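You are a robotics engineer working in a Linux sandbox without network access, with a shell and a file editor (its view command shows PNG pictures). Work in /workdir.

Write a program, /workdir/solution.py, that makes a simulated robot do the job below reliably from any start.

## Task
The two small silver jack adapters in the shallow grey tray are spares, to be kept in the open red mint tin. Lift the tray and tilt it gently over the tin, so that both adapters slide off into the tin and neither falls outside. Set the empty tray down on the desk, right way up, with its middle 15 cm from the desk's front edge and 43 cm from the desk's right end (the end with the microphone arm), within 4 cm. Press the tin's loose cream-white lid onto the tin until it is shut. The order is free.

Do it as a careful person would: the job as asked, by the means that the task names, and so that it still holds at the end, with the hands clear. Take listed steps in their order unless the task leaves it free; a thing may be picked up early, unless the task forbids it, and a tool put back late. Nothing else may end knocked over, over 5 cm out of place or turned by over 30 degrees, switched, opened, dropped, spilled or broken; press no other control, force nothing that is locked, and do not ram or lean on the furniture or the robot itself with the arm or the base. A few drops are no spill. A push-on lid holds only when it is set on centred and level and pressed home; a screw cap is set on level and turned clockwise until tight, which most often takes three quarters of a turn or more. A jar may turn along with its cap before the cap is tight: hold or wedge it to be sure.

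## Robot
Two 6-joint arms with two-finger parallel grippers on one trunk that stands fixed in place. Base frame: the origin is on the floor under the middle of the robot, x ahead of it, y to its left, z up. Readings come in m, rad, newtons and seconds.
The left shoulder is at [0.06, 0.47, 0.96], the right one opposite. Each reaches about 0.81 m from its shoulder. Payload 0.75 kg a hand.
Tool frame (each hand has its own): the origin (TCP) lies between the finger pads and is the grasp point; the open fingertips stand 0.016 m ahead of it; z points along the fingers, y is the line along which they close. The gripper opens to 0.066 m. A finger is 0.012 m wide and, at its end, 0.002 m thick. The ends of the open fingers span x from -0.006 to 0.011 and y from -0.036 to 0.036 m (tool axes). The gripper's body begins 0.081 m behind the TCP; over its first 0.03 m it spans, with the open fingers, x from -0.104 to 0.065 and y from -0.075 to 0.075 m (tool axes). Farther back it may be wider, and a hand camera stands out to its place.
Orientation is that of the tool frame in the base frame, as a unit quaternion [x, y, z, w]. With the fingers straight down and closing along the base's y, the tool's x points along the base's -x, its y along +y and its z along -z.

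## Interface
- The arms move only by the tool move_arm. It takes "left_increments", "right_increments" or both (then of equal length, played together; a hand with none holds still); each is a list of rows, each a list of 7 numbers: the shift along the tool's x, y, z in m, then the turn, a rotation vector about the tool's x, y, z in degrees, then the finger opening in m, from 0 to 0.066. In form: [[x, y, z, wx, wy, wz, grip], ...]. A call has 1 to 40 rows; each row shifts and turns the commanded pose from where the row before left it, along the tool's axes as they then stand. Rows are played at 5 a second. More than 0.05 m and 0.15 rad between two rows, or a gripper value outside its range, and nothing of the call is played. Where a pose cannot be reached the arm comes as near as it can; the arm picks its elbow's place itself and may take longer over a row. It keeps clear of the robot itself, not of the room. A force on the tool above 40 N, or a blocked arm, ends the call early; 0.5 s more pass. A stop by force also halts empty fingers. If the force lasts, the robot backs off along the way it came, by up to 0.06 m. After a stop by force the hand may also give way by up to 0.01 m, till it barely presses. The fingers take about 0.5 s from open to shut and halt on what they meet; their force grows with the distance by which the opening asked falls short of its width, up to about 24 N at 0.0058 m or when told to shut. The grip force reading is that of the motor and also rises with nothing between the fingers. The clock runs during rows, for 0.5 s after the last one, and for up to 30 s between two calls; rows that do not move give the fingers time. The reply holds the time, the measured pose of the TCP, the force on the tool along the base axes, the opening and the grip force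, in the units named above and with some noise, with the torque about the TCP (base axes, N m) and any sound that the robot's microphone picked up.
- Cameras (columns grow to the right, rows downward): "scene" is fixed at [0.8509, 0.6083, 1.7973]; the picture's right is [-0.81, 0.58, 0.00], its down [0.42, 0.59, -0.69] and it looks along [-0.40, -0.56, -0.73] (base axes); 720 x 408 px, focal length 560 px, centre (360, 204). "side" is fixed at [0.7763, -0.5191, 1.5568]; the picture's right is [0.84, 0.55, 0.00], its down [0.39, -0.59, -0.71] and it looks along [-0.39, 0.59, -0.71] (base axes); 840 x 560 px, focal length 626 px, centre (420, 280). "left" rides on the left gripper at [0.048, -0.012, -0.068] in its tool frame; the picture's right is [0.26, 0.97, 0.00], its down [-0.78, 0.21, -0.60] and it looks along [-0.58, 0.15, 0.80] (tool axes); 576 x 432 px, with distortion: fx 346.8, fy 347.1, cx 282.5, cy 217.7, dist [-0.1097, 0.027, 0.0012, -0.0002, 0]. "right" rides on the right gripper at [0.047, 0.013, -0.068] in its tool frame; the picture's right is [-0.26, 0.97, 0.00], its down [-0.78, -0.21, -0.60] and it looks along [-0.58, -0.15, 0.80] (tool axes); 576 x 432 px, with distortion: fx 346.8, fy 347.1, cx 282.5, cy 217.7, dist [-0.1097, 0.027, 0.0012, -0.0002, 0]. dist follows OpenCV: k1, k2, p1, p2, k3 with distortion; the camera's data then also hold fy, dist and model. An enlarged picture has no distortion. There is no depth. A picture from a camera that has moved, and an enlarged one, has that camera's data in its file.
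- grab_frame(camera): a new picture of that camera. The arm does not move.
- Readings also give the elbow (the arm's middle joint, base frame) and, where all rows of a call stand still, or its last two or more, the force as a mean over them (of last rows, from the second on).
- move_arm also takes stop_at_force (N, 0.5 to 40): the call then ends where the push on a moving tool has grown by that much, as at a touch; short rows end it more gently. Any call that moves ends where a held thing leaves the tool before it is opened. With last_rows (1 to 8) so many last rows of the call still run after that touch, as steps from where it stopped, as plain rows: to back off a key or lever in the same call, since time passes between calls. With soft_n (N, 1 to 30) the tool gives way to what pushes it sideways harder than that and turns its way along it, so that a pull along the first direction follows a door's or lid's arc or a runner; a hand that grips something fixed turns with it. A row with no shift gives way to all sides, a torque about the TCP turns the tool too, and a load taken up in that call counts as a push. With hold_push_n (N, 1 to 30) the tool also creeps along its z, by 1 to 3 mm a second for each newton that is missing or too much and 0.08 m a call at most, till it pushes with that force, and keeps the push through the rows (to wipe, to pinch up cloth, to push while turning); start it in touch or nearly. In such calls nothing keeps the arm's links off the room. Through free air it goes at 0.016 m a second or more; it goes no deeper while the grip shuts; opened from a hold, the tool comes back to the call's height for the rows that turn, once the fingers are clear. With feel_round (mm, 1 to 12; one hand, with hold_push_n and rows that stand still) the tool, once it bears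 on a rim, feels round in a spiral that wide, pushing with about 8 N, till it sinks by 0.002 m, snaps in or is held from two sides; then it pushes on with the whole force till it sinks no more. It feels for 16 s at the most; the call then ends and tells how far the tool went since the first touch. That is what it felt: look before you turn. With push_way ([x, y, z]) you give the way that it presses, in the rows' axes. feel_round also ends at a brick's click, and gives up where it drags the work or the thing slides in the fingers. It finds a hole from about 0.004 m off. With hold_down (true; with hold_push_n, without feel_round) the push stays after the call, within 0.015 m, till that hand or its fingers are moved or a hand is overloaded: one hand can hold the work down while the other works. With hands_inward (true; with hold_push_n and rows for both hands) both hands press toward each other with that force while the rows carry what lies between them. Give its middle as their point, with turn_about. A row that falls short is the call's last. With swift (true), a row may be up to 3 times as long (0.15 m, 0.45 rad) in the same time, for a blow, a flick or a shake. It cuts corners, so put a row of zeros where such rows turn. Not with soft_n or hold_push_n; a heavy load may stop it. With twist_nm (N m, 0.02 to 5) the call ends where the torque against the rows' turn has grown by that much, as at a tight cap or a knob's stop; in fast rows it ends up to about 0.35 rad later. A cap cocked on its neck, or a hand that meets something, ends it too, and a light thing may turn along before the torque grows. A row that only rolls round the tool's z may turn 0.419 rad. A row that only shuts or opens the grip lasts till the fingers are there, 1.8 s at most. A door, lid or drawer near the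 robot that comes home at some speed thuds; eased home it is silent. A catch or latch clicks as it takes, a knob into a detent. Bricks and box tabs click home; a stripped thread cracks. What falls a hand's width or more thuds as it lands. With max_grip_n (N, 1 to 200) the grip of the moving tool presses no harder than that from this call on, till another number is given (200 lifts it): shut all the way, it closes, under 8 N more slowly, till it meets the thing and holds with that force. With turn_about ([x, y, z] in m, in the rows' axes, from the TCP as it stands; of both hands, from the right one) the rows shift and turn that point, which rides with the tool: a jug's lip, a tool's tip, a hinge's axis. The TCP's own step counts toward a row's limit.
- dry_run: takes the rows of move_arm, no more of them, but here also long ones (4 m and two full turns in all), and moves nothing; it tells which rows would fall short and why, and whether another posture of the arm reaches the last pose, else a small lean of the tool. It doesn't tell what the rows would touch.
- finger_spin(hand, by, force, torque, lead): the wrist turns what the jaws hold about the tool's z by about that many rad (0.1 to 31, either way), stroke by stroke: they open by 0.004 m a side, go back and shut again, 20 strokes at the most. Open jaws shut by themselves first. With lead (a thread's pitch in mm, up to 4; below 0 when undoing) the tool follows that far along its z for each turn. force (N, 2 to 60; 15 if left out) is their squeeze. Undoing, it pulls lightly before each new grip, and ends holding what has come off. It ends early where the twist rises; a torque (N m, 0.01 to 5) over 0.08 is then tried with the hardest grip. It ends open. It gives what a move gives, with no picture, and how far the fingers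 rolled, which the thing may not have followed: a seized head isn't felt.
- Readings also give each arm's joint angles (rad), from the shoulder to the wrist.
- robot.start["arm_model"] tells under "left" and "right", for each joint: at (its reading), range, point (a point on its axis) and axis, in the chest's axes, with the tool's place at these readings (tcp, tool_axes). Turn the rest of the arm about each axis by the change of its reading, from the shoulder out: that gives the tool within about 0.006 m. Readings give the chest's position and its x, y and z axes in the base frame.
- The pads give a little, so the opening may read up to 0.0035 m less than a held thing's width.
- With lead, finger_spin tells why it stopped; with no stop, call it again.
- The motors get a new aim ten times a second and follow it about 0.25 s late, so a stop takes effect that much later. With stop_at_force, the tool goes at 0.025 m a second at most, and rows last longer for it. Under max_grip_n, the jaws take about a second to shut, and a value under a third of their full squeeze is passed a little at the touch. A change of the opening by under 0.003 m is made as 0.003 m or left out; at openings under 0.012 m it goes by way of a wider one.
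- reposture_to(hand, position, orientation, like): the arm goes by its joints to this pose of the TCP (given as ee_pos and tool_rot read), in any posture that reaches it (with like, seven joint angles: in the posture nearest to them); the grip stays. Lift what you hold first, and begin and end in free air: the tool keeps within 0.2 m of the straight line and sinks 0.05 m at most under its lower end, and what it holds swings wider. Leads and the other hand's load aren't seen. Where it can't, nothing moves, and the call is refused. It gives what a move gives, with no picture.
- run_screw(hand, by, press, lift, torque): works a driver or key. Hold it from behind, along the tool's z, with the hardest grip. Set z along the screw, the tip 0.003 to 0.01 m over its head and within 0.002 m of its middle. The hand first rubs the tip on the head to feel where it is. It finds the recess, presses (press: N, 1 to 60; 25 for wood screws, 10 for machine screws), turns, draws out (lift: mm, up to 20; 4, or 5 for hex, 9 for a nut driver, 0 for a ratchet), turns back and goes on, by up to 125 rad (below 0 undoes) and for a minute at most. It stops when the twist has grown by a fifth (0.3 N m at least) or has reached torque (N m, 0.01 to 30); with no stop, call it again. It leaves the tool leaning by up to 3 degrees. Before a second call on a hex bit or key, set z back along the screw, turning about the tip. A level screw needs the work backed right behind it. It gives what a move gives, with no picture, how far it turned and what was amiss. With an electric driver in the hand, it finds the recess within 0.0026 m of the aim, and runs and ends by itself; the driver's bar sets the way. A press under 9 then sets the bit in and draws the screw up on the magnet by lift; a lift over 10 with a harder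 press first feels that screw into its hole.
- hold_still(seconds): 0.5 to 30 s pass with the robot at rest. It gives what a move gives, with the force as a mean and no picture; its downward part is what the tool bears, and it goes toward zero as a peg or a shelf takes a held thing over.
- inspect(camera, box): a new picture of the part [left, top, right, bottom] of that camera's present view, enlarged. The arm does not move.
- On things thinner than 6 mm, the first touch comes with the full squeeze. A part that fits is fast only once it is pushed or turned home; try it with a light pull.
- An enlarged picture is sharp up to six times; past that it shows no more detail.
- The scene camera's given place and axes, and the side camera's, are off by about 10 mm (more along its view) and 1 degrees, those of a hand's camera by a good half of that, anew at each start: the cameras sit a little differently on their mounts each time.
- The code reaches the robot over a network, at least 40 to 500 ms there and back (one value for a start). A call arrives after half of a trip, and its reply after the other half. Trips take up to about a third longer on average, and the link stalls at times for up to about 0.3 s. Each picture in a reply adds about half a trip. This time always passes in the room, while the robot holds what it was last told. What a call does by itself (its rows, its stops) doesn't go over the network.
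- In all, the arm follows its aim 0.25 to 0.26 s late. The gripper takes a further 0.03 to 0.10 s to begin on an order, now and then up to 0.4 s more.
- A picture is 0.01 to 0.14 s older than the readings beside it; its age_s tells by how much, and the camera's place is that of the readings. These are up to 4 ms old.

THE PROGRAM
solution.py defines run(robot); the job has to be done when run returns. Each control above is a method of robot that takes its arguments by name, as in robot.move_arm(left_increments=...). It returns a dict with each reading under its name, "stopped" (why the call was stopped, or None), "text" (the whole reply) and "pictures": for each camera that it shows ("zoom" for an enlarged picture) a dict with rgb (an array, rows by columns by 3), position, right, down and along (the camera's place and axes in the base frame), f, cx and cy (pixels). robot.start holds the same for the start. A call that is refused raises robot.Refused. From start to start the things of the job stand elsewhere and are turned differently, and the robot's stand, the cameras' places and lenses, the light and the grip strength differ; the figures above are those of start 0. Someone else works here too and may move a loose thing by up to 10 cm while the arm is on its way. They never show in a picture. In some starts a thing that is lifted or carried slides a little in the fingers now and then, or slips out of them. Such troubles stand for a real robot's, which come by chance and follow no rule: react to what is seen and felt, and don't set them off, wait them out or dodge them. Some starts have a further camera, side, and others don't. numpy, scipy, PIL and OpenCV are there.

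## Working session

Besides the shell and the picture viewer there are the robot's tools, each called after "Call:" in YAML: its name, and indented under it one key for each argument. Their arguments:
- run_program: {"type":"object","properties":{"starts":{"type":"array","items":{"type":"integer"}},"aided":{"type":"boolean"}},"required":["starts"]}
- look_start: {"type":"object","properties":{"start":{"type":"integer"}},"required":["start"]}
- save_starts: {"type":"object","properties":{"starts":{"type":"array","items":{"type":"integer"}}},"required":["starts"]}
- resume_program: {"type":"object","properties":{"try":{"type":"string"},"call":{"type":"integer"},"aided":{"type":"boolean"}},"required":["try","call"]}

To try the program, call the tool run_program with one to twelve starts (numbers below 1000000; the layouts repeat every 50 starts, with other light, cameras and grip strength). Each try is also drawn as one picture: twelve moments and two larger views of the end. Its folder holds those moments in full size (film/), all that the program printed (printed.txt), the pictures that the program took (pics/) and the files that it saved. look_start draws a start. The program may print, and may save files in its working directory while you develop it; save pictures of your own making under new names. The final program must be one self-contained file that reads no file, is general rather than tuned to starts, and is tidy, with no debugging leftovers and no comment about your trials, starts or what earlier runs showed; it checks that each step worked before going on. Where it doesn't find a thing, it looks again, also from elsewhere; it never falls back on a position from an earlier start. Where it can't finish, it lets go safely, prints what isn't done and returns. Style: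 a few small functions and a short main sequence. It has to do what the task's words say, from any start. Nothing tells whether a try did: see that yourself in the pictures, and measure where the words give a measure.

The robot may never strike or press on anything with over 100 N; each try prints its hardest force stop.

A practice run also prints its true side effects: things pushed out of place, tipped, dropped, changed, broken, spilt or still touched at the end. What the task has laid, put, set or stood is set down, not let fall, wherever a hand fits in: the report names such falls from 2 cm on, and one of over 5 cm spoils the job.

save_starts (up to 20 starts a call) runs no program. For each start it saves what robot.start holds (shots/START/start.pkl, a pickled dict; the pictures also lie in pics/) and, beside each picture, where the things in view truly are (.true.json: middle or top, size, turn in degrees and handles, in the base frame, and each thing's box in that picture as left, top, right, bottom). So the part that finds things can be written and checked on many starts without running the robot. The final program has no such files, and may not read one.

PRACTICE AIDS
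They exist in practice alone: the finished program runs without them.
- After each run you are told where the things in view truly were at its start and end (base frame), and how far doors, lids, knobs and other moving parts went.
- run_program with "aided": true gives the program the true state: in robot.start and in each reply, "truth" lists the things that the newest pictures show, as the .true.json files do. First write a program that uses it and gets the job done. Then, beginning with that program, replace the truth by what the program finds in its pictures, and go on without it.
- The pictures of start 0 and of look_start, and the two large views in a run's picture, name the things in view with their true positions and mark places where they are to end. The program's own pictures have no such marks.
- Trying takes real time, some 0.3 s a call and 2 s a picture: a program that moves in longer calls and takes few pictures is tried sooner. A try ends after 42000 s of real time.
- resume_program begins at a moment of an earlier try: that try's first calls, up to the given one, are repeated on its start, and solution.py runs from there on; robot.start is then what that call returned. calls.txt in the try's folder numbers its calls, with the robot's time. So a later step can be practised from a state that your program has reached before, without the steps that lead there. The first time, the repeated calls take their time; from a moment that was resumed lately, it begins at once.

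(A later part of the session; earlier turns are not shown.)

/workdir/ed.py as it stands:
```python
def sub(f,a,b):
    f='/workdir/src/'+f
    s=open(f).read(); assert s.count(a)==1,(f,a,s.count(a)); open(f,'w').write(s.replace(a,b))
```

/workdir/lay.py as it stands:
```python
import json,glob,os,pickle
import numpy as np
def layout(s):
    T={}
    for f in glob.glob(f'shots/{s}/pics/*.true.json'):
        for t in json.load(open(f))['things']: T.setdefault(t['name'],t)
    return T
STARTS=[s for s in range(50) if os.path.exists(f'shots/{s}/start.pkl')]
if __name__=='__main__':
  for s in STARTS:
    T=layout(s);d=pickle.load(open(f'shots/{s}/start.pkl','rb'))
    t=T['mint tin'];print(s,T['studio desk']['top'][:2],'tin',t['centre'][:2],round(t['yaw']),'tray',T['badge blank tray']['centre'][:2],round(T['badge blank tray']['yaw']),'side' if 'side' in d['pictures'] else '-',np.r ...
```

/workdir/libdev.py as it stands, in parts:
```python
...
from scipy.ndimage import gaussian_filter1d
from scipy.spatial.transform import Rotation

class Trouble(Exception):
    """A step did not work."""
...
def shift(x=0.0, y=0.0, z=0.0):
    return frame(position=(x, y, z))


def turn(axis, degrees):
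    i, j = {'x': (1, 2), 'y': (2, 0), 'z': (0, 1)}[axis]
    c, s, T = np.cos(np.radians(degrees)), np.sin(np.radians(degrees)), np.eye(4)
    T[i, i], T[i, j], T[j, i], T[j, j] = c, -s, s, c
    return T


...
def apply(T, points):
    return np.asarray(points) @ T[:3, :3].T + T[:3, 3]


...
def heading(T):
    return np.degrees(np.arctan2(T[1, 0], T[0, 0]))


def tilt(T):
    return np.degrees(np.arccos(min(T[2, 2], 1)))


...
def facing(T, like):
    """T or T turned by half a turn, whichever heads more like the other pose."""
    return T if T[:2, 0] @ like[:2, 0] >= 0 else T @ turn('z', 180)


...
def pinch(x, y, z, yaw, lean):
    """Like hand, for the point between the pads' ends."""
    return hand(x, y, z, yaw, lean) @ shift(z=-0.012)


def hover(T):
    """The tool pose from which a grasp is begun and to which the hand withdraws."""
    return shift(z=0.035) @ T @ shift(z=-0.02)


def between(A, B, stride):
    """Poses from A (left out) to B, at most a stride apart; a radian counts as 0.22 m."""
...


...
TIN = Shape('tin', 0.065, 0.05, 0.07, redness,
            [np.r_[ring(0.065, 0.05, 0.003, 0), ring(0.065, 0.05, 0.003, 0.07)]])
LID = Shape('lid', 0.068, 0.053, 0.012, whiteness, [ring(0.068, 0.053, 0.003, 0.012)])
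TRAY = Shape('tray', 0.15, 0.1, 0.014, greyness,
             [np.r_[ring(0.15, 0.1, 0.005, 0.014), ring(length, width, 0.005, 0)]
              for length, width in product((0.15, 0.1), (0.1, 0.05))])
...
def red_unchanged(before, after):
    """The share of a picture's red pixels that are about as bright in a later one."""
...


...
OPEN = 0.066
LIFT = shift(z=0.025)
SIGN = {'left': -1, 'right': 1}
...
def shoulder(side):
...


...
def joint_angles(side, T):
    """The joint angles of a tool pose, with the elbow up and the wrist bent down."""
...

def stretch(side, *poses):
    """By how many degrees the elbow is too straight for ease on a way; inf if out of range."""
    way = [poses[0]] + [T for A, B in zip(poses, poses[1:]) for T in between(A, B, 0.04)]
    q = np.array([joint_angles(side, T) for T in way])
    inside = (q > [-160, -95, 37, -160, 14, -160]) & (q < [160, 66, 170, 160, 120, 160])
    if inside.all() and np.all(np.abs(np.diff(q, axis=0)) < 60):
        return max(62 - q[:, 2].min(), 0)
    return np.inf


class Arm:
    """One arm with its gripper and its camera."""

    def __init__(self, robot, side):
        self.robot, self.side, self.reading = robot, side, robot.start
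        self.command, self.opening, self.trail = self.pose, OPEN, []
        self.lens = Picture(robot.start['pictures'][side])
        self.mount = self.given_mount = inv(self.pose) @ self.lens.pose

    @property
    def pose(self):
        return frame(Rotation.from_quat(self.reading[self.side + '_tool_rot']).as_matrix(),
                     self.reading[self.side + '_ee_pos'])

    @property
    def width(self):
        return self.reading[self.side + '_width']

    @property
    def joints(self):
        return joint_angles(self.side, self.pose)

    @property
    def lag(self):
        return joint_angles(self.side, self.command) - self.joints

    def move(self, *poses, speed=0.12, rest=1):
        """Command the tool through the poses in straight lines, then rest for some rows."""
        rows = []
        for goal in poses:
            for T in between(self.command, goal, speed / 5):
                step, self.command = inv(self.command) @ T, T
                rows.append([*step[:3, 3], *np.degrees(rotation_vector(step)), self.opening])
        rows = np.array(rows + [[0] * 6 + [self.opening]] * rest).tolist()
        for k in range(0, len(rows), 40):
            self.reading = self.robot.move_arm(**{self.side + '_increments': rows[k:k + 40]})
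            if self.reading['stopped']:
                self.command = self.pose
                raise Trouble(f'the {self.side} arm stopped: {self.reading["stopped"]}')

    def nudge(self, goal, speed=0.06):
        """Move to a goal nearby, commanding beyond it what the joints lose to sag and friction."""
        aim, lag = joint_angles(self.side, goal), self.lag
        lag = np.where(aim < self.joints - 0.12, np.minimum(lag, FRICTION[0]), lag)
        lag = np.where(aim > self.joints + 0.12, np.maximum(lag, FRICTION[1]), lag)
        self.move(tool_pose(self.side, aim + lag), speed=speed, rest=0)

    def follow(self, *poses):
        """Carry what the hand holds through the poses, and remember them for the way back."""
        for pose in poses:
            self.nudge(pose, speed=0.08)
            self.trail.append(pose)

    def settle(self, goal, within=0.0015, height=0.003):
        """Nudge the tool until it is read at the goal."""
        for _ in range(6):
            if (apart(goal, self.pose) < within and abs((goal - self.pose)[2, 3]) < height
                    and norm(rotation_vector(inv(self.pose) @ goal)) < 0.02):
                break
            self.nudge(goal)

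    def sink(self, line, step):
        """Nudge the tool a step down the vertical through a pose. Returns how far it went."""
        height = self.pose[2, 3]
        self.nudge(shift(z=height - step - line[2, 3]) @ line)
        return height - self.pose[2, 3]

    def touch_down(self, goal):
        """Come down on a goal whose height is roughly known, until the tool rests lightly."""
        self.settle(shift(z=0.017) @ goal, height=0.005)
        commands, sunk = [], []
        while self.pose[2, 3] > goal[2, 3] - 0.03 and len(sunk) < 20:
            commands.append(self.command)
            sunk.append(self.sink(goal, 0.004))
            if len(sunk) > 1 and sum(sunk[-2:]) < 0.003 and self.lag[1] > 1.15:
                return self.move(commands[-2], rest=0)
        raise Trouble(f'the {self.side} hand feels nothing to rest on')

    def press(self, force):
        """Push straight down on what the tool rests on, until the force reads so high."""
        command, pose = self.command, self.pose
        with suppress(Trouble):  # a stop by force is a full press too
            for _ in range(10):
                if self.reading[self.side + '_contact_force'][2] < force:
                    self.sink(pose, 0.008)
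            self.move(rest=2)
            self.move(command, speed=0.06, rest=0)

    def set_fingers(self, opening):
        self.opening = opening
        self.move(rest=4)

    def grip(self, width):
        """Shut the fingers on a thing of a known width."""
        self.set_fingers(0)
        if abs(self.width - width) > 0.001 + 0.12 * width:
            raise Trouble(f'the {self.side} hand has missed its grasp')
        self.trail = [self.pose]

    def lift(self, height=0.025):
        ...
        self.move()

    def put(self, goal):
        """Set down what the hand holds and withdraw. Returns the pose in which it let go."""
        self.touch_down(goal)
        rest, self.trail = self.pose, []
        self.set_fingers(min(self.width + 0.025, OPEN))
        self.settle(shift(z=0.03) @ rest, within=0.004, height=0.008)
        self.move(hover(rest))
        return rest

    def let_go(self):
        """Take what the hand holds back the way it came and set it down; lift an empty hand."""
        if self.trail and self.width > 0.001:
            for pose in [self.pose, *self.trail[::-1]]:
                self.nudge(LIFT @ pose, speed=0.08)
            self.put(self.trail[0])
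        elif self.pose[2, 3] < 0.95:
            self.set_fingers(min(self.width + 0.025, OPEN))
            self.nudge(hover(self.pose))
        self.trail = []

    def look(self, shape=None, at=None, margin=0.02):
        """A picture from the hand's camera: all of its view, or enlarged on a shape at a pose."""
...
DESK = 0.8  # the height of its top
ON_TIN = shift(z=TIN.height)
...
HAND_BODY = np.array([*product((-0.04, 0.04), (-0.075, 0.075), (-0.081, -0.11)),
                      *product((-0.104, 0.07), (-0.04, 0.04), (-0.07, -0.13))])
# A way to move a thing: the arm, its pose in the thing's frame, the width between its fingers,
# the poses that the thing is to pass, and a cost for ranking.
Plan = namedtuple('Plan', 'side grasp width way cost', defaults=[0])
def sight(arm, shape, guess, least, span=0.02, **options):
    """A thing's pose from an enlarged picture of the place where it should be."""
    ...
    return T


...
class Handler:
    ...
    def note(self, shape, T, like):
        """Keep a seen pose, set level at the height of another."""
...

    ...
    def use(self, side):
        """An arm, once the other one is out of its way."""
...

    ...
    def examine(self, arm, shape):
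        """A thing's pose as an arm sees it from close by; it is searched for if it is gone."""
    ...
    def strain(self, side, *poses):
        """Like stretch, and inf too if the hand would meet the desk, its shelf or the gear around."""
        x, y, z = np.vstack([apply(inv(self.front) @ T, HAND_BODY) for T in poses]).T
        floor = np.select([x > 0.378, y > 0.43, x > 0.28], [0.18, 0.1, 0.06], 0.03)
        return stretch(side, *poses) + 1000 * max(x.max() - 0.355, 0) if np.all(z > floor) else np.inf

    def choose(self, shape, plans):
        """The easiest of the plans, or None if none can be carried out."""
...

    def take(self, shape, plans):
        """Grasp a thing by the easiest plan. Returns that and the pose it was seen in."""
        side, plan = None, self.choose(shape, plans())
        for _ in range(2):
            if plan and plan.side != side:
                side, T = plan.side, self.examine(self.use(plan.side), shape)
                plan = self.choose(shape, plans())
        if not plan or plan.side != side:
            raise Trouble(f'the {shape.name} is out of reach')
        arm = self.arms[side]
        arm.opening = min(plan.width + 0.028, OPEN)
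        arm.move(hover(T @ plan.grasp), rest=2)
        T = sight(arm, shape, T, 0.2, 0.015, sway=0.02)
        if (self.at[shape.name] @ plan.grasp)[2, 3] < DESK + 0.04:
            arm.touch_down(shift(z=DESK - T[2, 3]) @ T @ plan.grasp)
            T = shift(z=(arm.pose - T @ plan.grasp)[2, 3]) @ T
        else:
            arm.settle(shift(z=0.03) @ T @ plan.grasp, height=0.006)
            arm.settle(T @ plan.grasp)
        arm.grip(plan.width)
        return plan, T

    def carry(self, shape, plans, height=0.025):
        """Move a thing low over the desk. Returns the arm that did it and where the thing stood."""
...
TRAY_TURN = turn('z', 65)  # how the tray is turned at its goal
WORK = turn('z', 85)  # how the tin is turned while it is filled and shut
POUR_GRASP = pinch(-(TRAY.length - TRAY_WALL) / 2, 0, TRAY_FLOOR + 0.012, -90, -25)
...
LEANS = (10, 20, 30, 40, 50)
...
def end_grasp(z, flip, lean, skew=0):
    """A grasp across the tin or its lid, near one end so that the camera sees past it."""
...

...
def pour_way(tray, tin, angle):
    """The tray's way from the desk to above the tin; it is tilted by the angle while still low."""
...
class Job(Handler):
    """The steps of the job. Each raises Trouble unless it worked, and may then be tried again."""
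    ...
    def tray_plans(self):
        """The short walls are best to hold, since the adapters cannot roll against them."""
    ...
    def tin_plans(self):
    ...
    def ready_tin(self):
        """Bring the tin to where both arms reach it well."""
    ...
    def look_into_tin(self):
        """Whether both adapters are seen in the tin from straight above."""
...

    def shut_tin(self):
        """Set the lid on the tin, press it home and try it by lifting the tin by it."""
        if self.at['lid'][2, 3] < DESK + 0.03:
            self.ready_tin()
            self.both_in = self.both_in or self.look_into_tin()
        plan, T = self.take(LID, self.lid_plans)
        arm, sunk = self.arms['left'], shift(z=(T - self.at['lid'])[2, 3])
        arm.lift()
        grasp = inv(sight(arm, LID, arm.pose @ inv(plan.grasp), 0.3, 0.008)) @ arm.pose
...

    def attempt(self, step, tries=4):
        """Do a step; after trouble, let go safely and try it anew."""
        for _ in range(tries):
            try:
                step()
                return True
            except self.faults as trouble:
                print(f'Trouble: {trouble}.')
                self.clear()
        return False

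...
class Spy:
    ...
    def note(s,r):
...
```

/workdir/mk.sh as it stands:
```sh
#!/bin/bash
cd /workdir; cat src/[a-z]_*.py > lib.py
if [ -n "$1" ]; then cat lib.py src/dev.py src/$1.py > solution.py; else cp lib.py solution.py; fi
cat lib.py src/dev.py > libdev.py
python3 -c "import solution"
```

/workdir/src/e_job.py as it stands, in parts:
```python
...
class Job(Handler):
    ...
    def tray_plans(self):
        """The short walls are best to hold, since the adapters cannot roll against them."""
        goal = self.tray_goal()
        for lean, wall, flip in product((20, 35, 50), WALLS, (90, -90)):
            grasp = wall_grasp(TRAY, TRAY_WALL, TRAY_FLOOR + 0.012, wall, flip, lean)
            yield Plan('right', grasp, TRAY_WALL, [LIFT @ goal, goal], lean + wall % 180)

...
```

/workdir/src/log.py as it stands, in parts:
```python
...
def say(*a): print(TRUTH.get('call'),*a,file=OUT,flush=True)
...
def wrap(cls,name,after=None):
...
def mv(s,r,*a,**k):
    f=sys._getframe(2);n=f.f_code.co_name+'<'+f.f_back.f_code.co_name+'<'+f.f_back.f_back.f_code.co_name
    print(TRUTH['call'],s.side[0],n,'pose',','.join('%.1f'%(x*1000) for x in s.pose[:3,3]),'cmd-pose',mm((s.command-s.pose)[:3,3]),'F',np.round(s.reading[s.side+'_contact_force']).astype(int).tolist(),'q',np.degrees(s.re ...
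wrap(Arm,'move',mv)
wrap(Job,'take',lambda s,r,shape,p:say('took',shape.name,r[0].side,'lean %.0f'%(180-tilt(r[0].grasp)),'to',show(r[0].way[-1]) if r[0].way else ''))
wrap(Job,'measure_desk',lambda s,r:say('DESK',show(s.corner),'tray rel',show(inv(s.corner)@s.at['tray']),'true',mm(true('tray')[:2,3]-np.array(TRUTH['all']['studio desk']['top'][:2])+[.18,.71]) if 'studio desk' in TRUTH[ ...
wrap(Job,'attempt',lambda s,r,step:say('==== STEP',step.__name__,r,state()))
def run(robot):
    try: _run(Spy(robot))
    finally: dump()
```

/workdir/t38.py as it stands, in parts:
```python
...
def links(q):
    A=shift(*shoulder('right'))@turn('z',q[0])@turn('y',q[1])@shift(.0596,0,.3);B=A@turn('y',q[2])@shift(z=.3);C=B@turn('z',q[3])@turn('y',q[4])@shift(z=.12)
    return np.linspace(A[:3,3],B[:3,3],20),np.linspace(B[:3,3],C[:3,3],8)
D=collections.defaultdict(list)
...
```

```bash
cd /workdir; grep -h " touch " runs/03[2-5]*/trace.txt | awk '{split($4,a,","); print a[3]+0}' | sort -n | uniq -c | tr '\n' ';'; echo; grep -h " take " runs/03[2-5]*/trace.txt | grep "#" | awk '{print $4,$5}' | sort | uniq -c | awk '{printf "%s %s(%s) ",$2,$3,$1}'; echo; awk '$1>=329 && $1<=337' runs/035_start18/moves.txt | cut -c1-170; cat t20.py; cat show.py
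```

```text
      1 -14;      1 -13;      2 -9;      4 -8;      5 -7;      2 -6;      3 -5;      3 -4;      9 -3;     10 -2;     17 -1;     37 0;     20 1;     15 2;      5 3;      2 4;      6 5;      4 6;      1 7;      2 8;      2 9;      2 10;      5 11;      2 13;      2 14;      1 16;      4 17;      1 18;
lid 0.80(1) lid 0.82(2) lid 0.84(1) lid 0.85(1) lid 0.86(2) lid 0.88(2) lid 0.90(1) lid 0.91(4) lid 0.92(3) lid 0.93(6) lid 0.94(8) lid 0.95(5) lid 0.96(3) lid 0.97(2) lid 0.98(1) tin 0.10(1) tin 0.14(1) tin 0.19(1) tin 0.40(1) tin 0.44(1) tin 0.45(1) tin 0.53(1) tin 0.56(2) tin 0.57(2) tin 0.58(1) tin 0.71(1) tin 0.81(1) tin 0.82(1) tin 0.84(1) tin 0.85(1) tin 0.91(1) tray 0.06(1) tray 0.07(1) tray 0.20(1) tray 0.22(1) tray 0.26(1) tray 0.27(1) tray 0.28(1) tray 0.31(1) tray 0.33(1) tray 0.34(3) tray 0.35(3) tray 0.36(2) tray 0.37(3) tray 0.38(1) tray 0.39(5) tray 0.40(2) tray 0.41(1) tray 0.42(3) tray 0.43(4) tray 0.44(1) tray 0.46(2) tray 0.48(3) tray 0.51(1) tray 0.52(1) tray 0.54(2) tray 0.55(2) tray 0.57(1) 
329 l set_fingers<grip<g pose 428.5,24.4,890.5 cmd-pose 1,1,-7 F [-15, 13, 1] q [43, 41, 0, 63, 23, 65, -60] lag [0.0, 0.5, 0.2, 0.3, -0.4, -0.3] w 0.052
331 l nudge<settle<lift pose 429.0,25.4,909.8 cmd-pose 2,-1,24 F [0, -1, -9] q [43, 41, 0, 60, 22, 69, -58] lag [-0.1, -2.6, 0.4, 0.2, -0.6, -0.3] w 0.052
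333 l set_fingers<let_go<clear pose 429.5,24.1,922.6 cmd-pose 0,-0,-0 F [-10, 10, -4] q [43, 39, 0, 60, 22, 69, -58] lag [-0.0, 0.0, -0.0, 0.1, -0.1, -0.1] w 0.025
334 l nudge<let_go<clear pose 430.3,32.2,976.9 cmd-pose 2,1,17 F [0, -1, -7] q [43, 36, 0, 55, 21, 76, -56] lag [0.2, -1.2, -1.1, 0.2, 0.8, 0.0] w 0.025
335 l park<clear<attempt pose 241.1,296.8,1019.0 cmd-pose -1,3,1 F [9, -8, 2] q [44, -27, 0, 125, -1, 72, 4] lag [0.2, -0.1, -0.2, 0.2, 1.0, 0.3] w 0.0658
336 l examine<take<g pose 333.8,82.3,1006.5 cmd-pose -0,-2,-5 F [-7, 13, -4] q [55, 10, 0, 91, -2, 59, 5] lag [-0.1, 0.8, -0.4, -0.1, 0.3, 0.4] w 0.0658
from libdev import *
class R: pass
r=R();r.start=pickle.load(open('shots/0/start.pkl','rb'));rng=np.random.default_rng(0);n=0;from collections import Counter;C=Counter()
while n<300:
    xd,yd=rng.choice([.42,.47,.52]),rng.choice([-.01,.04,.09]);dx,dy=rng.uniform(-.13,.13,2)
    if np.hypot(dx,dy)>.128 or dx<.03: continue
    n+=1;j=Job(r);j.corner=shift(xd-.18,yd-.71,.8);j.front=j.corner@shift(rng.normal(0,.004),.54)
    j.at=dict(tin=shift(xd+dx,yd+.01+dy,.8)@turn('z',rng.uniform(0,360)),lid=shift(xd-.02,yd+.11,.8)@turn('z',90),tray=shift(xd-.03,yd-.29,.8)@TRAY_TURN)
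    d=(float(xd),float(yd),j.at['tin'][:2,3].round(3).tolist(),round(heading(facing(j.at['tin'],WORK))))
    p=j.choose(TIN,j.tin_plans())
    if not p: print('no fetch',d);C['nofetch']+=1;continue
    C['wall' if p.width<.01 else 'body']+=1
    j.home=j.at['tin'];j.at['tin']=p.way[-1];j.at['lid']=ON_TIN@j.at['tin'];p=j.choose(LID,j.return_plans())
    if not p: print('no return',d);C['noreturn']+=1
print(C)
from libdev import *
from sheet import sheet
import glob,sys
def logs(pat): return [(d.split('/')[-1],pickle.load(open(d+'/log.pkl','rb'))) for d in sorted(glob.glob('runs/'+pat)) if glob.glob(d+'/log.pkl')]
def pic(e): p=Picture(e['pic']);p.pose=e['pose'];return p
def bgr(e): return np.ascontiguousarray(e['pic']['rgb'][:,:,::-1])
def overlay(im,p,shape,T,col=(255,0,0)):
    X,N=trace(p,tray_edges(p,T) if shape is TRAY else silhouette(p,shape.hulls[0],T),T,shape.length/30)
    for u in p.project(apply(T,X)): cv2.circle(im,tuple(np.round(u*8).astype(int).tolist()),8,col,-1,cv2.LINE_AA,3)
    return im
SH={s.name:s for s in(TIN,LID,TRAY)};SH['tilted']=TILTED_TRAY
if __name__=='__main__':
    ims,lab=[],[]
    for n,L in logs(sys.argv[1]):
        for i,e in enumerate(L):
            if any(t in e['tag'] for t in sys.argv[2].split(',')):
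                im=bgr(e)
                if 'T' in e: overlay(im,pic(e),SH[e['shape']],e['T'])
                ims.append(im);lab.append(f"{n[4:]} {i} {e['tag']} {e.get('seen',0):.2f}")
    k=int(sys.argv[5]) if len(sys.argv)>5 else 0
    sheet(ims[k:k+24],'v/a.png',int(sys.argv[3]),float(sys.argv[4]),lab[k:k+24]);print(len(ims))
```

```bash
cd /workdir; for f in runs/03[2-5]*/trace.txt; do awk -v f=${f:5:11} '/ took /{t=$3} / touch /{split($4,a,","); if (a[3]>=8) print f,$0,"after took",t}' $f; done > /tmp/tt; while read f c rest; do f=${f%/}; echo "$f $c $rest $(grep "^$c . touch_down" runs/$f/moves.txt | awk '{print $3}')"; done < /tmp/tt
```

```text
032_start18 43 touch right 2,1,13 11 after took touch_down<g<take
032_start18 68 touch right 2,1,11 9 after took tray touch_down<g<take
032_start18 77 touch right 3,1,10 7 after took tray touch_down<g<put
033_start0 129 touch right 1,1,17 8 after took tin touch_down<g<take
033_start0 188 touch right 0,0,17 3 after took tray touch_down<g<put
033_start18 75 touch right 0,0,11 -5 after took tray touch_down<g<take
033_start18 89 touch right 2,2,11 7 after took tray touch_down<g<put
033_start18 134 touch right -0,2,8 9 after took tin touch_down<g<take
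033_start18 195 touch right 0,1,13 10 after took tray touch_down<g<put
033_start18 289 touch left 1,1,9 3 after took lid touch_down<g<put
033_start18 319 touch left 1,-2,11 6 after took tin touch_down<g<put
033_start18 391 touch left 2,-0,14 7 after took tin touch_down<g<put
033_start36 115 touch right 3,0,14 4 after took tin touch_down<g<take
033_start36 180 touch right 2,1,17 29 after took tray touch_down<g<put
033_start38 103 touch right 1,1,16 10 after took tin touch_down<g<take
033_start38 162 touch right 1,1,17 6 after took tray touch_down<g<put
034_start18 88 touch left 1,-1,9 6 after took tin touch_down<g<put
034_start36 302 touch right 1,1,11 4 after took lid touch_down<g<put
035_start18 89 touch left 1,-1,8 3 after took tin touch_down<g<put
035_start20 42 touch right 2,-0,18 2 after took touch_down<g<take
035_start36 306 touch right -0,-0,10 -1 after took lid touch_down<g<put
```

```bash
cd /workdir; python3 - <<'E'
from ed import sub
sub('c_arm.py','''def stretch(side, *poses):''','''def forearm(side, T):
    """Points along the forearm and the wrist at a tool pose."""
    q = joint_angles(side, T)
    elbow = apply(turn('z', q[0]) @ turn('y', q[1]), (0.0596, 0, 0.3)) + shoulder(side)
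    wrist, palm = apply(T, [(0, 0, -0.2), (0, 0, -0.1)])
    return np.r_[np.linspace(elbow, wrist, 12), np.linspace(wrist, palm, 4)]


def stretch(side, *poses):''')
E
./mk.sh log; cat > t39.py <<'E'
from libdev import *
MIC=np.linspace((-.005,-.332,1.178),(.028,-.25,1.255),8)
for xd,yd in product((.42,.47,.52),(-.01,.04,.09)):
    o=[]
    for dx,dy in ((0,0),(.025,0),(-.025,0),(0,.025),(0,-.025)):
        tray=shift(xd-.03+dx,yd-.285+dy,DESK)@TRAY_TURN;tin=shift(.43,0,DESK)@WORK
        P=[hover(tray@POUR_GRASP),tray@POUR_GRASP]+[T@POUR_GRASP for T in pour_way(tray,tin,65)+pour_way(tray,shift(z=.02)@tin,90)]
        g=[norm(forearm('right',T)[:,None]-MIC-(xd,yd,0),axis=2).min() for T in P]
        o.append((round(min(g)*1000),int(np.argmin(g))))
    print(xd,yd,o)
E
python3 t39.py
```

```text
0.42 -0.01 [(107, 0), (103, 0), (115, 0), (95, 0), (122, 0)]
0.42 0.04 [(114, 0), (111, 0), (119, 0), (100, 0), (129, 0)]
0.42 0.09 [(120, 0), (118, 0), (123, 0), (106, 0), (135, 0)]
0.47 -0.01 [(112, 0), (109, 0), (118, 0), (101, 0), (127, 0)]
0.47 0.04 [(118, 0), (116, 0), (122, 0), (106, 0), (133, 0)]
0.47 0.09 [(123, 0), (121, 3), (126, 0), (111, 0), (138, 0)]
0.52 -0.01 [(119, 0), (117, 0), (123, 0), (108, 0), (133, 0)]
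0.52 0.04 [(123, 0), (121, 3), (126, 0), (112, 0), (137, 0)]
0.52 0.09 [(127, 0), (121, 3), (128, 0), (116, 0), (139, 3)]
```

```bash
cd /workdir; sed -e 's/^MIC=.*/MIC=np.r_[np.linspace((-.083,-.557,1.15),(-.02,-.385,1.33),12),np.linspace((-.083,-.557,1.15),(-.16,-.68,.8),12)]/' -e 's/return np.linspace(A\[:3,3\],B\[:3,3\],20),/return np.r_[np.linspace(shoulder("right"),A[:3,3],20),np.linspace(A[:3,3],B[:3,3],20)],/' t38.py > t38b.py; python3 t38b.py | head -8
```

```text
put<tilt_tray<pour 13 (88, 212, '035_start38', '185', [13, 22, 105, 21, 78, 29])
take<g<pour 14 (89, 208, '035_start38', '102', [14, 21, 104, 19, 78, 28])
nudge<settle<put 50 (94, 216, '035_start38', '184', [14, 22, 107, 21, 74, 29])
nudge<follow<tilt_tray 90 (95, 219, '035_start38', '175', [14, 23, 107, 22, 74, 29])
nudge<settle<touch_down 147 (96, 223, '035_start38', '176', [14, 24, 107, 22, 72, 28])
nudge<sink<touch_down 484 (97, 225, '035_start38', '177', [14, 25, 108, 21, 71, 28])
nudge<settle<lift 74 (98, 223, '035_start38', '118', [15, 23, 107, 19, 73, 29])
lift<tilt_tray<pour 13 (98, 223, '035_start38', '119', [15, 23, 107, 19, 73, 30])
```

```bash
cd /workdir; python3 - <<'E'
from ed import sub
# arm
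sub('c_arm.py',"        self.command, self.opening, self.trail = self.pose, OPEN, []\n","        self.command, self.opening, self.trail, self.low = self.pose, OPEN, [], False\n")
sub('c_arm.py','''        self.settle(shift(z=0.017) @ goal, height=0.005)
        commands, sunk = [], []
''','''        self.low, commands, sunk = True, [], []
        self.settle(shift(z=0.017) @ goal, height=0.005)
''')
sub('c_arm.py','''            if len(sunk) > 1 and sum(sunk[-2:]) < 0.003 and self.lag[1] > 1.15:
''','''            early = max((self.pose - goal)[2, 3] - 0.006, 0)  # friction stalls it too
            if len(sunk) > 1 and sum(sunk[-2:]) < 0.003 and self.lag[1] > 1.15 + 60 * early:
''')
sub('c_arm.py','''        self.set_fingers(0)
        if abs(''','''        self.low = True
        self.set_fingers(0)
        if abs(''')
sub('c_arm.py','''        self.move(hover(rest))
        return rest
''','''        self.move(hover(rest))
        self.low = False
        return rest
''')
sub('c_arm.py',"        elif self.pose[2, 3] < 0.95:","        elif self.low and self.pose[2, 3] < 0.95:")
sub('c_arm.py','''            self.nudge(hover(self.pose))
        self.trail = []
''','''            self.nudge(hover(self.pose))
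        self.trail, self.low = [], False
''')
# handler
sub('d_steps.py','''# A way to move a thing''','''MICROPHONE = np.linspace((0.175, -0.16, 0.378), (0.208, -0.078, 0.455), 5)  # in the frame front
# A way to move a thing''')
sub('d_steps.py','''        """Like stretch, and inf too if the hand would meet the desk, its shelf or the gear around."""
        x, y, z = np.vstack([apply(inv(self.front) @ T, HAND_BODY) for T in poses]).T
        floor = np.select([x > 0.378, y > 0.43, x > 0.28], [0.18, 0.1, 0.06], 0.03)
        return stretch(side, *poses) + 1000 * max(x.max() - 0.355, 0) if np.all(z > floor) else np.inf
''','''        """Like stretch, and inf too if the arm would meet the desk, its shelf or its gear."""
        x, y, z = np.vstack([apply(inv(self.front) @ T, HAND_BODY) for T in poses]).T
        floor = np.select([x > 0.378, y > 0.43, x > 0.28], [0.18, 0.1, 0.06], 0.03)
        gap = cdist(np.vstack([forearm(side, T) for T in poses]), apply(self.front, MICROPHONE)).min()
        if np.any(z < floor) or gap < 0.085:
            return np.inf
        return stretch(side, *poses) + 1000 * (max(x.max() - 0.355, 0) + max(0.1 - gap, 0))
''')
sub('a_geometry.py',"from scipy.spatial.transform","from scipy.spatial.distance import cdist\nfrom scipy.spatial.transform")
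sub('d_steps.py','''    def take(self, shape, plans):
        """Grasp a thing by the easiest plan. Returns that and the pose it was seen in."""
        side, plan = None, self.choose(shape, plans())
        for _ in range(2):
            if plan and plan.side != side:
                side, T = plan.side, self.examine(self.use(plan.side), shape)
                plan = self.choose(shape, plans())
        if not plan or plan.side != side:
            raise Trouble(f'the {shape.name} is out of reach')
        arm = self.arms[side]
''','''    def confirm(self, shape, plans):
        """An arm's easiest plan once it has seen the thing from close by, and the pose it saw."""
        first = self.choose(shape, plans()) or next(iter(plans()))
        for side in dict.fromkeys(plan.side for plan in (first, *plans())):
            T = self.examine(self.use(side), shape)
            plan = self.choose(shape, (plan for plan in plans() if plan.side == side))
            if plan:
                return plan, T
        raise Trouble(f'the {shape.name} is out of reach')

    def take(self, shape, plans):
        """Grasp a thing by the easiest plan. Returns that and the pose it was seen in."""
        plan, T = self.confirm(shape, plans)
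        arm = self.arms[plan.side]
''')
sub('d_steps.py',"        T = sight(arm, shape, T, 0.2, 0.015, sway=0.02)","        T = sight(arm, shape, T, 0.15 if shape is TRAY else 0.3, 0.015, sway=0.02)")
# job
s=open('src/e_job.py').read()
a=s.index('    def shut_tin(self):');b=s.index('    def attempt(')
s=s[:a]+'''    @property
    def lid_on_tin(self):
        return self.at['lid'][2, 3] > DESK + 0.03

    def set_lid(self):
        """Set the lid on the tin, steered by what the hand's camera sees of both. Returns its pose."""
        plan, T = self.take(LID, self.lid_plans)
        arm, sunk = self.arms['left'], shift(z=(T - self.at['lid'])[2, 3])
        arm.lift()
        grasp = inv(sight(arm, LID, arm.pose @ inv(plan.grasp), 0.3, 0.008)) @ arm.pose
        arm.follow(*(sunk @ P @ grasp for P in plan.way))
        tin, span = sunk @ plan.way[-1] @ inv(LIFT @ ON_TIN), 0.025
        for _ in range(5):
            arm.move(rest=2)
            grasp = inv(sight(arm, LID, arm.pose @ inv(grasp), 0.3, 0.006)) @ arm.pose
            tin, span = sight(arm, TIN, tin, 0.2, span), 0.008
            goal = tin @ ON_TIN @ shift(z=0.016) @ grasp
            miss = inv(goal @ inv(grasp)) @ arm.pose @ inv(grasp)
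            if norm(miss[:2, 3]) < 0.0012 and miss[2, 3] < 0.006 and abs(heading(miss)) < 1.5:
                break
            arm.settle(goal, 0.001, 0.004)
        self.note(TIN, facing(tin, self.at['tin']), self.at['tin'])
        self.at['lid'] = ON_TIN @ self.at['tin']
        return arm.put(shift(z=-0.016) @ goal) @ inv(grasp)

    def press_lid(self, lid):
        """Press on the lid's middle with the shut fingers; harder from the second time on."""
        arm = self.arms['left']
        arm.set_fingers(0)
        top = shift(*lid[:3, 3]) @ pinch(0, 0, LID.height + 0.011, -55, 25)
        arm.touch_down(top)
        arm.press(self.push)
        self.push = 36
        arm.settle(LIFT @ top, 0.005, 0.008)

    def lid_holds(self):
        """A shut lid lifts the tin, which then keeps its place in the hand's picture."""
        plans = [Plan(side, end_grasp(0.011, flip, lean), LID.width, [], lean + 10 * SIGN[side])
                 for lean, side, flip in product(LEANS, SIGN, (0, 180))]
        plan, T = self.take(LID, lambda: plans)
        if self.lid_on_tin:
            self.at['tin'] = facing(inv(ON_TIN) @ self.at['lid'], self.at['tin'])
        arm = self.arms[plan.side]
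        standing = arm.look()
        arm.lift()
        lifted = arm.look()
        arm.put(T @ plan.grasp)
        return self.lid_on_tin and red_unchanged(standing, lifted) > 0.65

    def shut_tin(self):
        """Set the lid on the tin, press it home and try it, unless it already holds."""
        if self.lid_on_tin and self.lid_holds():
            return
        if not self.lid_on_tin:
            self.ready_tin()
            self.both_in = self.both_in or self.look_into_tin()
        if self.home is None:
            self.home = self.at['tin']
        self.press_lid(self.set_lid())
        if not self.lid_holds():
            raise Trouble('the lid does not hold')

    def return_plans(self):
        for short, angle in product((0, 0.012, 0.024, 0.034), (0, 10, -10, 20, -20)):
            goal = shift(-short) @ self.home @ turn('z', angle) @ ON_TIN
            for lean, side, flip in product(LEANS, SIGN, (0, 180)):
                cost = lean + 2000 * short + 3 * abs(angle)
                yield Plan(side, end_grasp(-0.002, flip, lean), LID.width, [LIFT @ goal, goal], cost)

    def tin_at_home(self, distance, angle):
        miss = inv(ON_TIN @ self.home) @ facing(self.at['lid'], self.home)
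        return norm(miss[:3, 3]) < distance and abs(heading(miss)) < angle

    def return_tin(self):
        """Put the shut tin back where it stood, or as near to that as an arm reaches."""
        if not self.tin_at_home(0.02, 12):
            arm, _ = self.carry(LID, self.return_plans)
            self.examine(arm, LID)
            if not self.tin_at_home(0.042, 25):
                raise Trouble('the tin is not back in its place')

'''+s[b:]
s=s.replace("def attempt(self, step, tries=4):","def attempt(self, step, tries=10):")
open('src/e_job.py','w').write(s)
s=open('src/log.py').read()
s=s.replace("wrap(Arm,'move',mv)","""wrap(Arm,'move',mv)
_move=Arm.move
def move(s,*poses,**k):
    if s.side=='right' and poses and 'studio desk' in TRUTH['all']:
        P=[s.command,*poses];way=[T for A,B in zip(P,P[1:]) for T in between(A,B,.02)]
        g=cdist(np.vstack([forearm('right',T) for T in way]),MICROPHONE+np.r_[TRUTH['all']['studio desk']['top']]-(.18,.172,0)).min()
        if g<.088: say('MIC',round(g*1000),sys._getframe(1).f_code.co_name)
    return _move(s,*poses,**k)
Arm.move=move""").replace("f=sys._getframe(2);n=","f=sys._getframe(3);n=")
open('src/log.py','w').write(s)
E
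./mk.sh log; cat > t40.py <<'E'
from libdev import *
class R: Refused=Exception
r=R();r.start=pickle.load(open('shots/0/start.pkl','rb'))
j=Job(r);xd,yd=.52,-.01;j.corner=shift(xd-.18,yd-.715,.8);j.front=j.corner@shift(0,.545)
import time
for side,p,a in (('left',(.6,.02),75),('right',(.604,-.007),67)):
    j.at=dict(tin=shift(*p,.8)@turn('z',a),lid=shift(xd-.02,yd+.11,.8)@turn('z',90),tray=shift(xd-.03,yd-.29,.8)@TRAY_TURN)
    t=time.time();pl=j.choose(TIN,(p for p in j.tin_plans() if p.side==side));print(side,pl and (pl.width,pl.cost,round(180-tilt(pl.grasp))),time.time()-t)
from collections import Counter
for xd,yd in product((.42,.47,.52),(-.01,.04,.09)):
    j.corner=shift(xd-.18,yd-.715,.8);j.front=j.corner@shift(0,.545);C=Counter()
    for dx,dy,a in [(0.01,.11,90)]+[(r*np.cos(t),r*np.sin(t),65) for r in (.03,.1) for t in np.arange(8)*np.pi/4]+[(.01+.1*np.cos(t),.11+.1*np.sin(t),90) for t in np.arange(8)*np.pi/4]:
        if dx<-.08: continue
        j.at['tray']=j.tray_from_afar=shift(xd-.03+dx,yd-.285+dy,.8)@turn('z',a);pl=j.choose(TRAY,j.tray_plans())
        if not pl: print('none',xd,yd,round(dx,2),round(dy,2),a)
        else: C[tuple(np.round(apply(pl.grasp,(0,0,.012))[:2]*100).astype(int).tolist())]+=1
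    print(xd,yd,dict(C))
E
python3 t40.py
```

```text
left (0.002, 90, 50) 0.5432286262512207
right (0.05, 50, 50) 0.2295384407043457
0.42 -0.01 {(7, 0): 20, (-7, 0): 3}
0.42 0.04 {(7, 0): 18, (-7, 0): 5}
0.42 0.09 {(7, 0): 15, (-7, 0): 8}
0.47 -0.01 {(7, 0): 19, (-7, 0): 4}
0.47 0.04 {(7, 0): 17, (-7, 0): 6}
0.47 0.09 {(-7, 0): 9, (7, 0): 14}
0.52 -0.01 {(7, 0): 17, (-7, 0): 6}
0.52 0.04 {(-7, 0): 10, (7, 0): 13}
0.52 0.09 {(-7, 0): 23}
```

```bash
cd /workdir; python3 - <<'E'
from ed import sub
sub('e_job.py',"TRAY_WALL, [LIFT @ goal, goal], lean + wall % 180)","TRAY_WALL, [LIFT @ LIFT @ goal, goal], lean + wall % 180)")
E
./mk.sh log; python3 t40.py; sed -i 's/class R: pass/class R: Refused=Exception/; s/while n<300/while n<120/' t20.py; timeout 500 python3 t20.py
```

```text
left (0.002, 90, 50) 0.4919707775115967
right (0.05, 50, 50) 0.21446800231933594
0.42 -0.01 {(7, 0): 20, (-7, 0): 3}
0.42 0.04 {(7, 0): 18, (-7, 0): 5}
0.42 0.09 {(7, 0): 15, (-7, 0): 8}
0.47 -0.01 {(7, 0): 19, (-7, 0): 4}
0.47 0.04 {(7, 0): 17, (-7, 0): 6}
0.47 0.09 {(-7, 0): 9, (7, 0): 14}
0.52 -0.01 {(7, 0): 17, (-7, 0): 6}
0.52 0.04 {(-7, 0): 10, (7, 0): 13}
0.52 0.09 {(-7, 0): 23}
Counter({'body': 113, 'wall': 7})
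```

Call:
run_program:
  starts: [18,20,25,39]
  aided: true

```text
start 18: the program ran to its end; ended at 466 s after 363 calls; force stops 0; side effects: none; picture: runs/036_start18/film.png
truly, at the start (base frame, m): badge blank tray middle [0.5, -0.13, 0.807], turned -90.0 degrees; mint tin middle [0.422, 0.06, 0.835], turned 8.0 degrees; jack adapter middle [0.5, -0.146, 0.809], turned -90.0 degrees; jack adapter middle [0.509, -0.121, 0.809], turned -90.0 degrees; studio desk top [0.52, 0.04, 0.8], turned -90.0 degrees; microphone boom middle [0.522, -0.286, 1.223], turned to 45.0 degrees (shut -5.0, open 45.0); mint tin lid middle [0.5, 0.15, 0.806], turned -90.0 degrees
truly, at the end (base frame, m): badge blank tray middle [0.493, -0.247, 0.807], turned -112.0 degrees; mint tin middle [0.419, 0.05, 0.835], turned 10.0 degrees; jack adapter middle [0.416, 0.032, 0.814], turned -170.0 degrees; jack adapter middle [0.433, 0.052, 0.819], turned -72.0 degrees; studio desk top [0.52, 0.04, 0.8], turned -90.0 degrees; headphones middle [0.521, 0.395, 0.842], turned -70.0 degrees; mint tin lid middle [0.419, 0.05, 0.876], turned 9.0 degrees; microphone arm middle [0.395, -0.579, 0.965], turned to -20.0 degrees (shut -20.0, open 80.0); space bar middle [0.367, 0.16, 0.678], slid to -0.0 (shut 0.0, open 0.002); computer mouse middle [0.44, -0.43, 0.679], turned -98.0 degrees; microphone boom middle [0.522, -0.286, 1.223], turned to 45.0 degrees (shut -5.0, open 45.0); right arrow key middle [0.367, -0.041, 0.678], slid to -0.0 (shut 0.0, open 0.002); down arrow key middle [0.367, -0.022, 0.678], slid to -0.0 (shut 0.0, open 0.002); up arrow key middle [0.387, -0.022, 0.678], slid to -0.0 (shut 0.0, open 0.002); right alt key middle [0.367,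 0.084, 0.678], slid to -0.0 (shut 0.0, open 0.002); left arrow key middle [0.367, -0.002, 0.678], slid to -0.0 (shut 0.0, open 0.002)
truly, parts that move: microphone boom turns from -5 (shut) to 45 (open) degrees: 45 at the start, 45 to 45 on the way, 45 at the end; microphone arm turns from -20 (shut) to 80 (open) degrees: -20 at the start, -20 to -20 on the way, -20 at the end; function key slides from 0 (shut) to 2 (open) mm: -0 at the start, -0 to -0 on the way, -0 at the end; space bar slides from 0 (shut) to 2 (open) mm: -0 at the start, -0 to -0 on the way, -0 at the end; left alt key slides from 0 (shut) to 2 (open) mm: -0 at the start, -0 to -0 on the way, -0 at the end; left control key slides from 0 (shut) to 2 (open) mm: -0 at the start, -0 to -0 on the way, -0 at the end; right alt key slides from 0 (shut) to 2 (open) mm: -0 at the start, -0 to -0 on the way, -0 at the end; right control key slides from 0 (shut) to 2 (open) mm: -0 at the start, -0 to -0 on the way, -0 at the end
The job is done.

start 20: the program ran to its end; ended at 589 s after 461 calls; force stops 0; side effects: none; picture: runs/036_start20/film.png
truly, at the start (base frame, m): badge blank tray middle [0.4, -0.08, 0.807], turned -90.0 degrees; mint tin middle [0.358, 0.068, 0.835], turned -51.0 degrees; jack adapter middle [0.4, -0.096, 0.809], turned -90.0 degrees; jack adapter middle [0.409, -0.071, 0.809], turned -90.0 degrees; studio desk top [0.42, 0.09, 0.8], turned -90.0 degrees; microphone boom middle [0.422, -0.236, 1.223], turned to 45.0 degrees (shut -5.0, open 45.0); mint tin lid middle [0.4, 0.2, 0.806], turned -90.0 degrees; gate pedal footswitch middle [0.566, -0.092, 0.847], slid to -0.0 (shut 0.0, open 0.004); preamp power switch middle [0.632,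 -0.19, 0.911], turned to 38.0 degrees (shut 0.0, open 38.0); headphones middle [0.421, 0.444, 0.842], turned -70.0 degrees; chorus pedal footswitch middle [0.596, -0.017, 0.847], slid to -0.0 (shut 0.0, open 0.004)
truly, at the end (base frame, m): badge blank tray middle [0.372, -0.197, 0.807], turned -115.0 degrees; mint tin middle [0.359, 0.065, 0.835], turned -53.0 degrees; jack adapter middle [0.343, 0.059, 0.808], turned -54.0 degrees; jack adapter middle [0.36, 0.065, 0.808], turned 140.0 degrees; studio desk top [0.42, 0.09, 0.8], turned -90.0 degrees; headphones middle [0.421, 0.444, 0.842], turned -70.0 degrees; microphone arm middle [0.294, -0.529, 0.965], turned to -20.0 degrees (shut -20.0, open 80.0); mint tin lid middle [0.359, 0.065, 0.876], turned -51.0 degrees; microphone boom middle [0.422, -0.236, 1.223], turned to 45.0 degrees (shut -5.0, open 45.0); left alt key middle [0.267, 0.307, 0.678], slid to -0.0 (shut 0.0, open 0.002); function key middle [0.267, 0.282, 0.678], slid to -0.0 (shut 0.0, open 0.002); left control key middle [0.267, 0.336, 0.678], slid to -0.0 (shut 0.0, open 0.002); space bar middle [0.267, 0.21, 0.678], slid to -0.0 (shut 0.0, open 0.002); right alt key middle [0.267, 0.134, 0.678], slid to -0.0 (shut 0.0, open 0.002); computer keyboard middle [0.309, 0.17, 0.667], turned -90.0 degrees; right control key middle [0.267, 0.104, 0.678], slid to -0.0 (shut 0.0, open 0.002)
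truly, parts that move: microphone boom turns from -5 (shut) to 45 (open) degrees: 45 at the start, 45 to 45 on the way, 45 at the end; gate pedal footswitch slides from 0 (shut) to 4 (open) mm: -0 at the start, -0 to -0 on the way, -0 at the end; preamp power switch turns from 0 (shut) to 38 (open) degrees: 38 at the start, 38 to 38 on the way, 38 at the end; chorus pedal footswitch slides from 0 (shut) to 4 (open) mm: -0 at the start, -0 to -0 on the way, -0 at the end; microphone arm turns from -20 (shut) to 80 (open) degrees: -20 at the start, -20 to -20 on the way, -20 at the end; space bar slides from 0 (shut) to 2 (open) mm: -0 at the start, -0 to -0 on the way, -0 at the end; right alt key slides from 0 (shut) to 2 (open) mm: -0 at the start, -0 to -0 on the way, -0 at the end; function key slides from 0 (shut) to 2 (open) mm: -0 at the start, -0 to -0 on the way, -0 at the end
Trouble: the tin is not seen where it should be.
The job is done.

start 25: the program ran to its end; ended at 835 s after 569 calls; force stops 6, the hardest at 40 N; side effects: red tin was pushed out of place; picture: runs/036_start25/film.png
truly, at the start (base frame, m): badge blank tray middle [0.5, -0.18, 0.807], turned -90.0 degrees; mint tin middle [0.598, 0.013, 0.835], turned 69.0 degrees; jack adapter middle [0.5, -0.196, 0.809], turned -90.0 degrees; jack adapter middle [0.509, -0.171, 0.809], turned -90.0 degrees; studio desk top [0.52, -0.01, 0.8], turned -90.0 degrees; microphone boom middle [0.522, -0.336, 1.223], turned to 45.0 degrees (shut -5.0, open 45.0); mint tin lid middle [0.5, 0.1, 0.806], turned -90.0 degrees; headphones middle [0.521, 0.345, 0.842], turned -70.0 degrees
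truly, at the end (base frame, m): badge blank tray middle [0.474, -0.286, 0.807], turned -123.0 degrees; mint tin middle [0.444, -0.041, 0.835], turned 88.0 degrees; jack adapter middle [0.452, -0.035, 0.808], turned 111.0 degrees; jack adapter middle [0.428, -0.045, 0.808], turned 90.0 degrees; studio desk top [0.52, -0.01, 0.8], turned -90.0 degrees; headphones middle [0.521, 0.345, 0.842], turned -70.0 degrees; right arrow key middle [0.367, -0.091, 0.678], slid to -0.0 (shut 0.0, open 0.002); down arrow key middle [0.367, -0.072, 0.678], slid to -0.0 (shut 0.0, open 0.002); headphone lead middle [0.495, 0.523, 0.808]; up arrow key middle [0.387, -0.072, 0.678], slid to -0.0 (shut 0.0, open 0.002); microphone arm middle [0.395, -0.629, 0.965], turned to -20.0 degrees (shut -20.0, open 80.0); left arrow key middle [0.367, -0.052, 0.678], slid to -0.0 (shut 0.0, open 0.002); microphone boom middle [0.522, -0.336, 1.223], turned to 45.0 degrees (shut -5.0, open 45.0); computer mouse middle [0.44, -0.48, 0.679], turned -98.0 degrees; mint tin lid middle [0.541, 0.087, 0.806], turned -96.0 degrees; right control key middle [0.367, 0.004, 0.678], slid to -0.0 (shut 0.0, open 0.002)
truly, parts that move: microphone boom turns from -5 (shut) to 45 (open) degrees: 45 at the start, 45 to 45 on the way, 45 at the end; left alt key slides from 0 (shut) to 2 (open) mm: -0 at the start, -0 to -0 on the way, -0 at the end; left control key slides from 0 (shut) to 2 (open) mm: -0 at the start, -0 to -0 on the way, -0 at the end; function key slides from 0 (shut) to 2 (open) mm: -0 at the start, -0 to -0 on the way, -0 at the end; space bar slides from 0 (shut) to 2 (open) mm: -0 at the start, -0 to -0 on the way, -0 at the end; comma key slides from 0 (shut) to 2 (open) mm: -0 at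 the start, -0 to -0 on the way, -0 at the end; full stop key slides from 0 (shut) to 2 (open) mm: -0 at the start, -0 to -0 on the way, -0 at the end; right alt key slides from 0 (shut) to 2 (open) mm: -0 at the start, -0 to -0 on the way, -0 at the end
Trouble: the left arm stopped: stopped in row 2 (left hand): the force on the tool passed its limit at 40 N (the readings are from after the stop); the commanded pose is now the measured one.
Trouble: the left arm stopped: stopped in row 2 (left hand): the force on the tool passed its limit at 40 N (the readings are from after the stop); the commanded pose is now the measured one.
Trouble: the left arm stopped: stopped in row 2 (left hand): the force on the tool passed its limit at 40 N (the readings are from after the stop); the commanded pose is now the measured one.
Trouble: the left arm stopped: stopped in row 2 (left hand): the force on the tool passed its limit at 40 N (the readings are from after the stop); the commanded pose is now the measured one.
Trouble: the left arm stopped: stopped in row 2 (left hand): the force on the tool passed its limit at 40 N (the readings are from after the stop); the commanded pose is now the measured one.
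Trouble: the left arm stopped: stopped in row 2 (left hand): the force on the tool passed its limit at 40 N (the readings are from after the stop); the commanded pose is now the measured one.
Trouble: the lid is out of reach.
Trouble: the lid is out of reach.
Trouble: the lid is out of reach.
Trouble: the lid is out of reach.
Not done: shutting the tin, putting the tin back.

start 39: the program ran to its end; ended at 508 s after 427 calls; force stops 0; side effects: none; picture: runs/036_start39/film.png
truly, at the start (base frame, m): badge blank tray middle [0.4, -0.13, 0.807], turned -90.0 degrees; mint tin middle [0.392, 0.032, 0.835], turned 87.0 degrees; jack adapter middle [0.4, -0.146, 0.809], turned -90.0 degrees; jack adapter middle [0.409, -0.121, 0.809], turned -90.0 degrees; studio desk top [0.42, 0.04, 0.8], turned -90.0 degrees; microphone boom middle [0.422, -0.286, 1.223], turned to 45.0 degrees (shut -5.0, open 45.0); mint tin lid middle [0.4, 0.15, 0.806], turned -90.0 degrees; gate pedal footswitch middle [0.566, -0.142, 0.847], slid to -0.0 (shut 0.0, open 0.004); headphones middle [0.421, 0.394, 0.842], turned -70.0 degrees; preamp power switch middle [0.632, -0.24, 0.911], turned to 38.0 degrees (shut 0.0, open 38.0); chorus pedal footswitch middle [0.596, -0.067, 0.847], slid to -0.0 (shut 0.0, open 0.004); pick box lid middle [0.62, 0.015, 0.849], turned -78.0 degrees
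truly, at the end (base frame, m): badge blank tray middle [0.392, -0.234, 0.807], turned -120.0 degrees; mint tin middle [0.397, 0.019, 0.839], turned 80.0 degrees; jack adapter middle [0.42, 0.07, 0.804], turned -137.0 degrees; jack adapter middle [0.353, 0.06, 0.804], turned -148.0 degrees; studio desk top [0.42, 0.04, 0.8], turned -90.0 degrees; headphones middle [0.421, 0.394, 0.842], turned -70.0 degrees; microphone arm middle [0.294, -0.579, 0.965], turned to -20.0 degrees (shut -20.0, open 80.0); microphone boom middle [0.422, -0.286, 1.223], turned to 45.0 degrees (shut -5.0, open 45.0); mint tin lid middle [0.397, 0.014, 0.88], turned -99.0 degrees; space bar middle [0.267, 0.16, 0.678], slid to -0.0 (shut 0.0, open 0.002); right arrow key middle [0.267, -0.041, 0.678], slid to -0.0 (shut 0.0, open 0.002); headphone lead middle [0.396, 0.573, 0.808]; gate pedal footswitch middle [0.566, -0.142, 0.847], slid to -0.0 (shut 0.0, open 0.004); down arrow key middle [0.267, -0.022, 0.678], slid to -0.0 (shut 0.0, open 0.002); computer keyboard middle [0.309, 0.12, 0.667], turned -90.0 degrees; left arrow key middle [0.267, -0.002, 0.678], slid to -0.0 (shut 0.0, open 0.002)
truly, parts that move: microphone boom turns from -5 (shut) to 45 (open) degrees: 45 at the start, 45 to 45 on the way, 45 at the end; gate pedal footswitch slides from 0 (shut) to 4 (open) mm: -0 at the start, -0 to -0 on the way, -0 at the end; preamp power switch turns from 0 (shut) to 38 (open) degrees: 38 at the start, 38 to 38 on the way, 38 at the end; chorus pedal footswitch slides from 0 (shut) to 4 (open) mm: -0 at the start, -0 to -0 on the way, -0 at the end; microphone arm turns from -20 (shut) to 80 (open) degrees: -20 at the start, -20 to -20 on the way, -20 at the end; space bar slides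 from 0 (shut) to 2 (open) mm: -0 at the start, -0 to -0 on the way, -0 at the end; right alt key slides from 0 (shut) to 2 (open) mm: -0 at the start, -0 to -0 on the way, -0 at the end; right control key slides from 0 (shut) to 2 (open) mm: -0 at the start, -0 to -0 on the way, -0 at the end
Trouble: the tin is not seen where it should be.
Not done: seeing both adapters in the tin.
```

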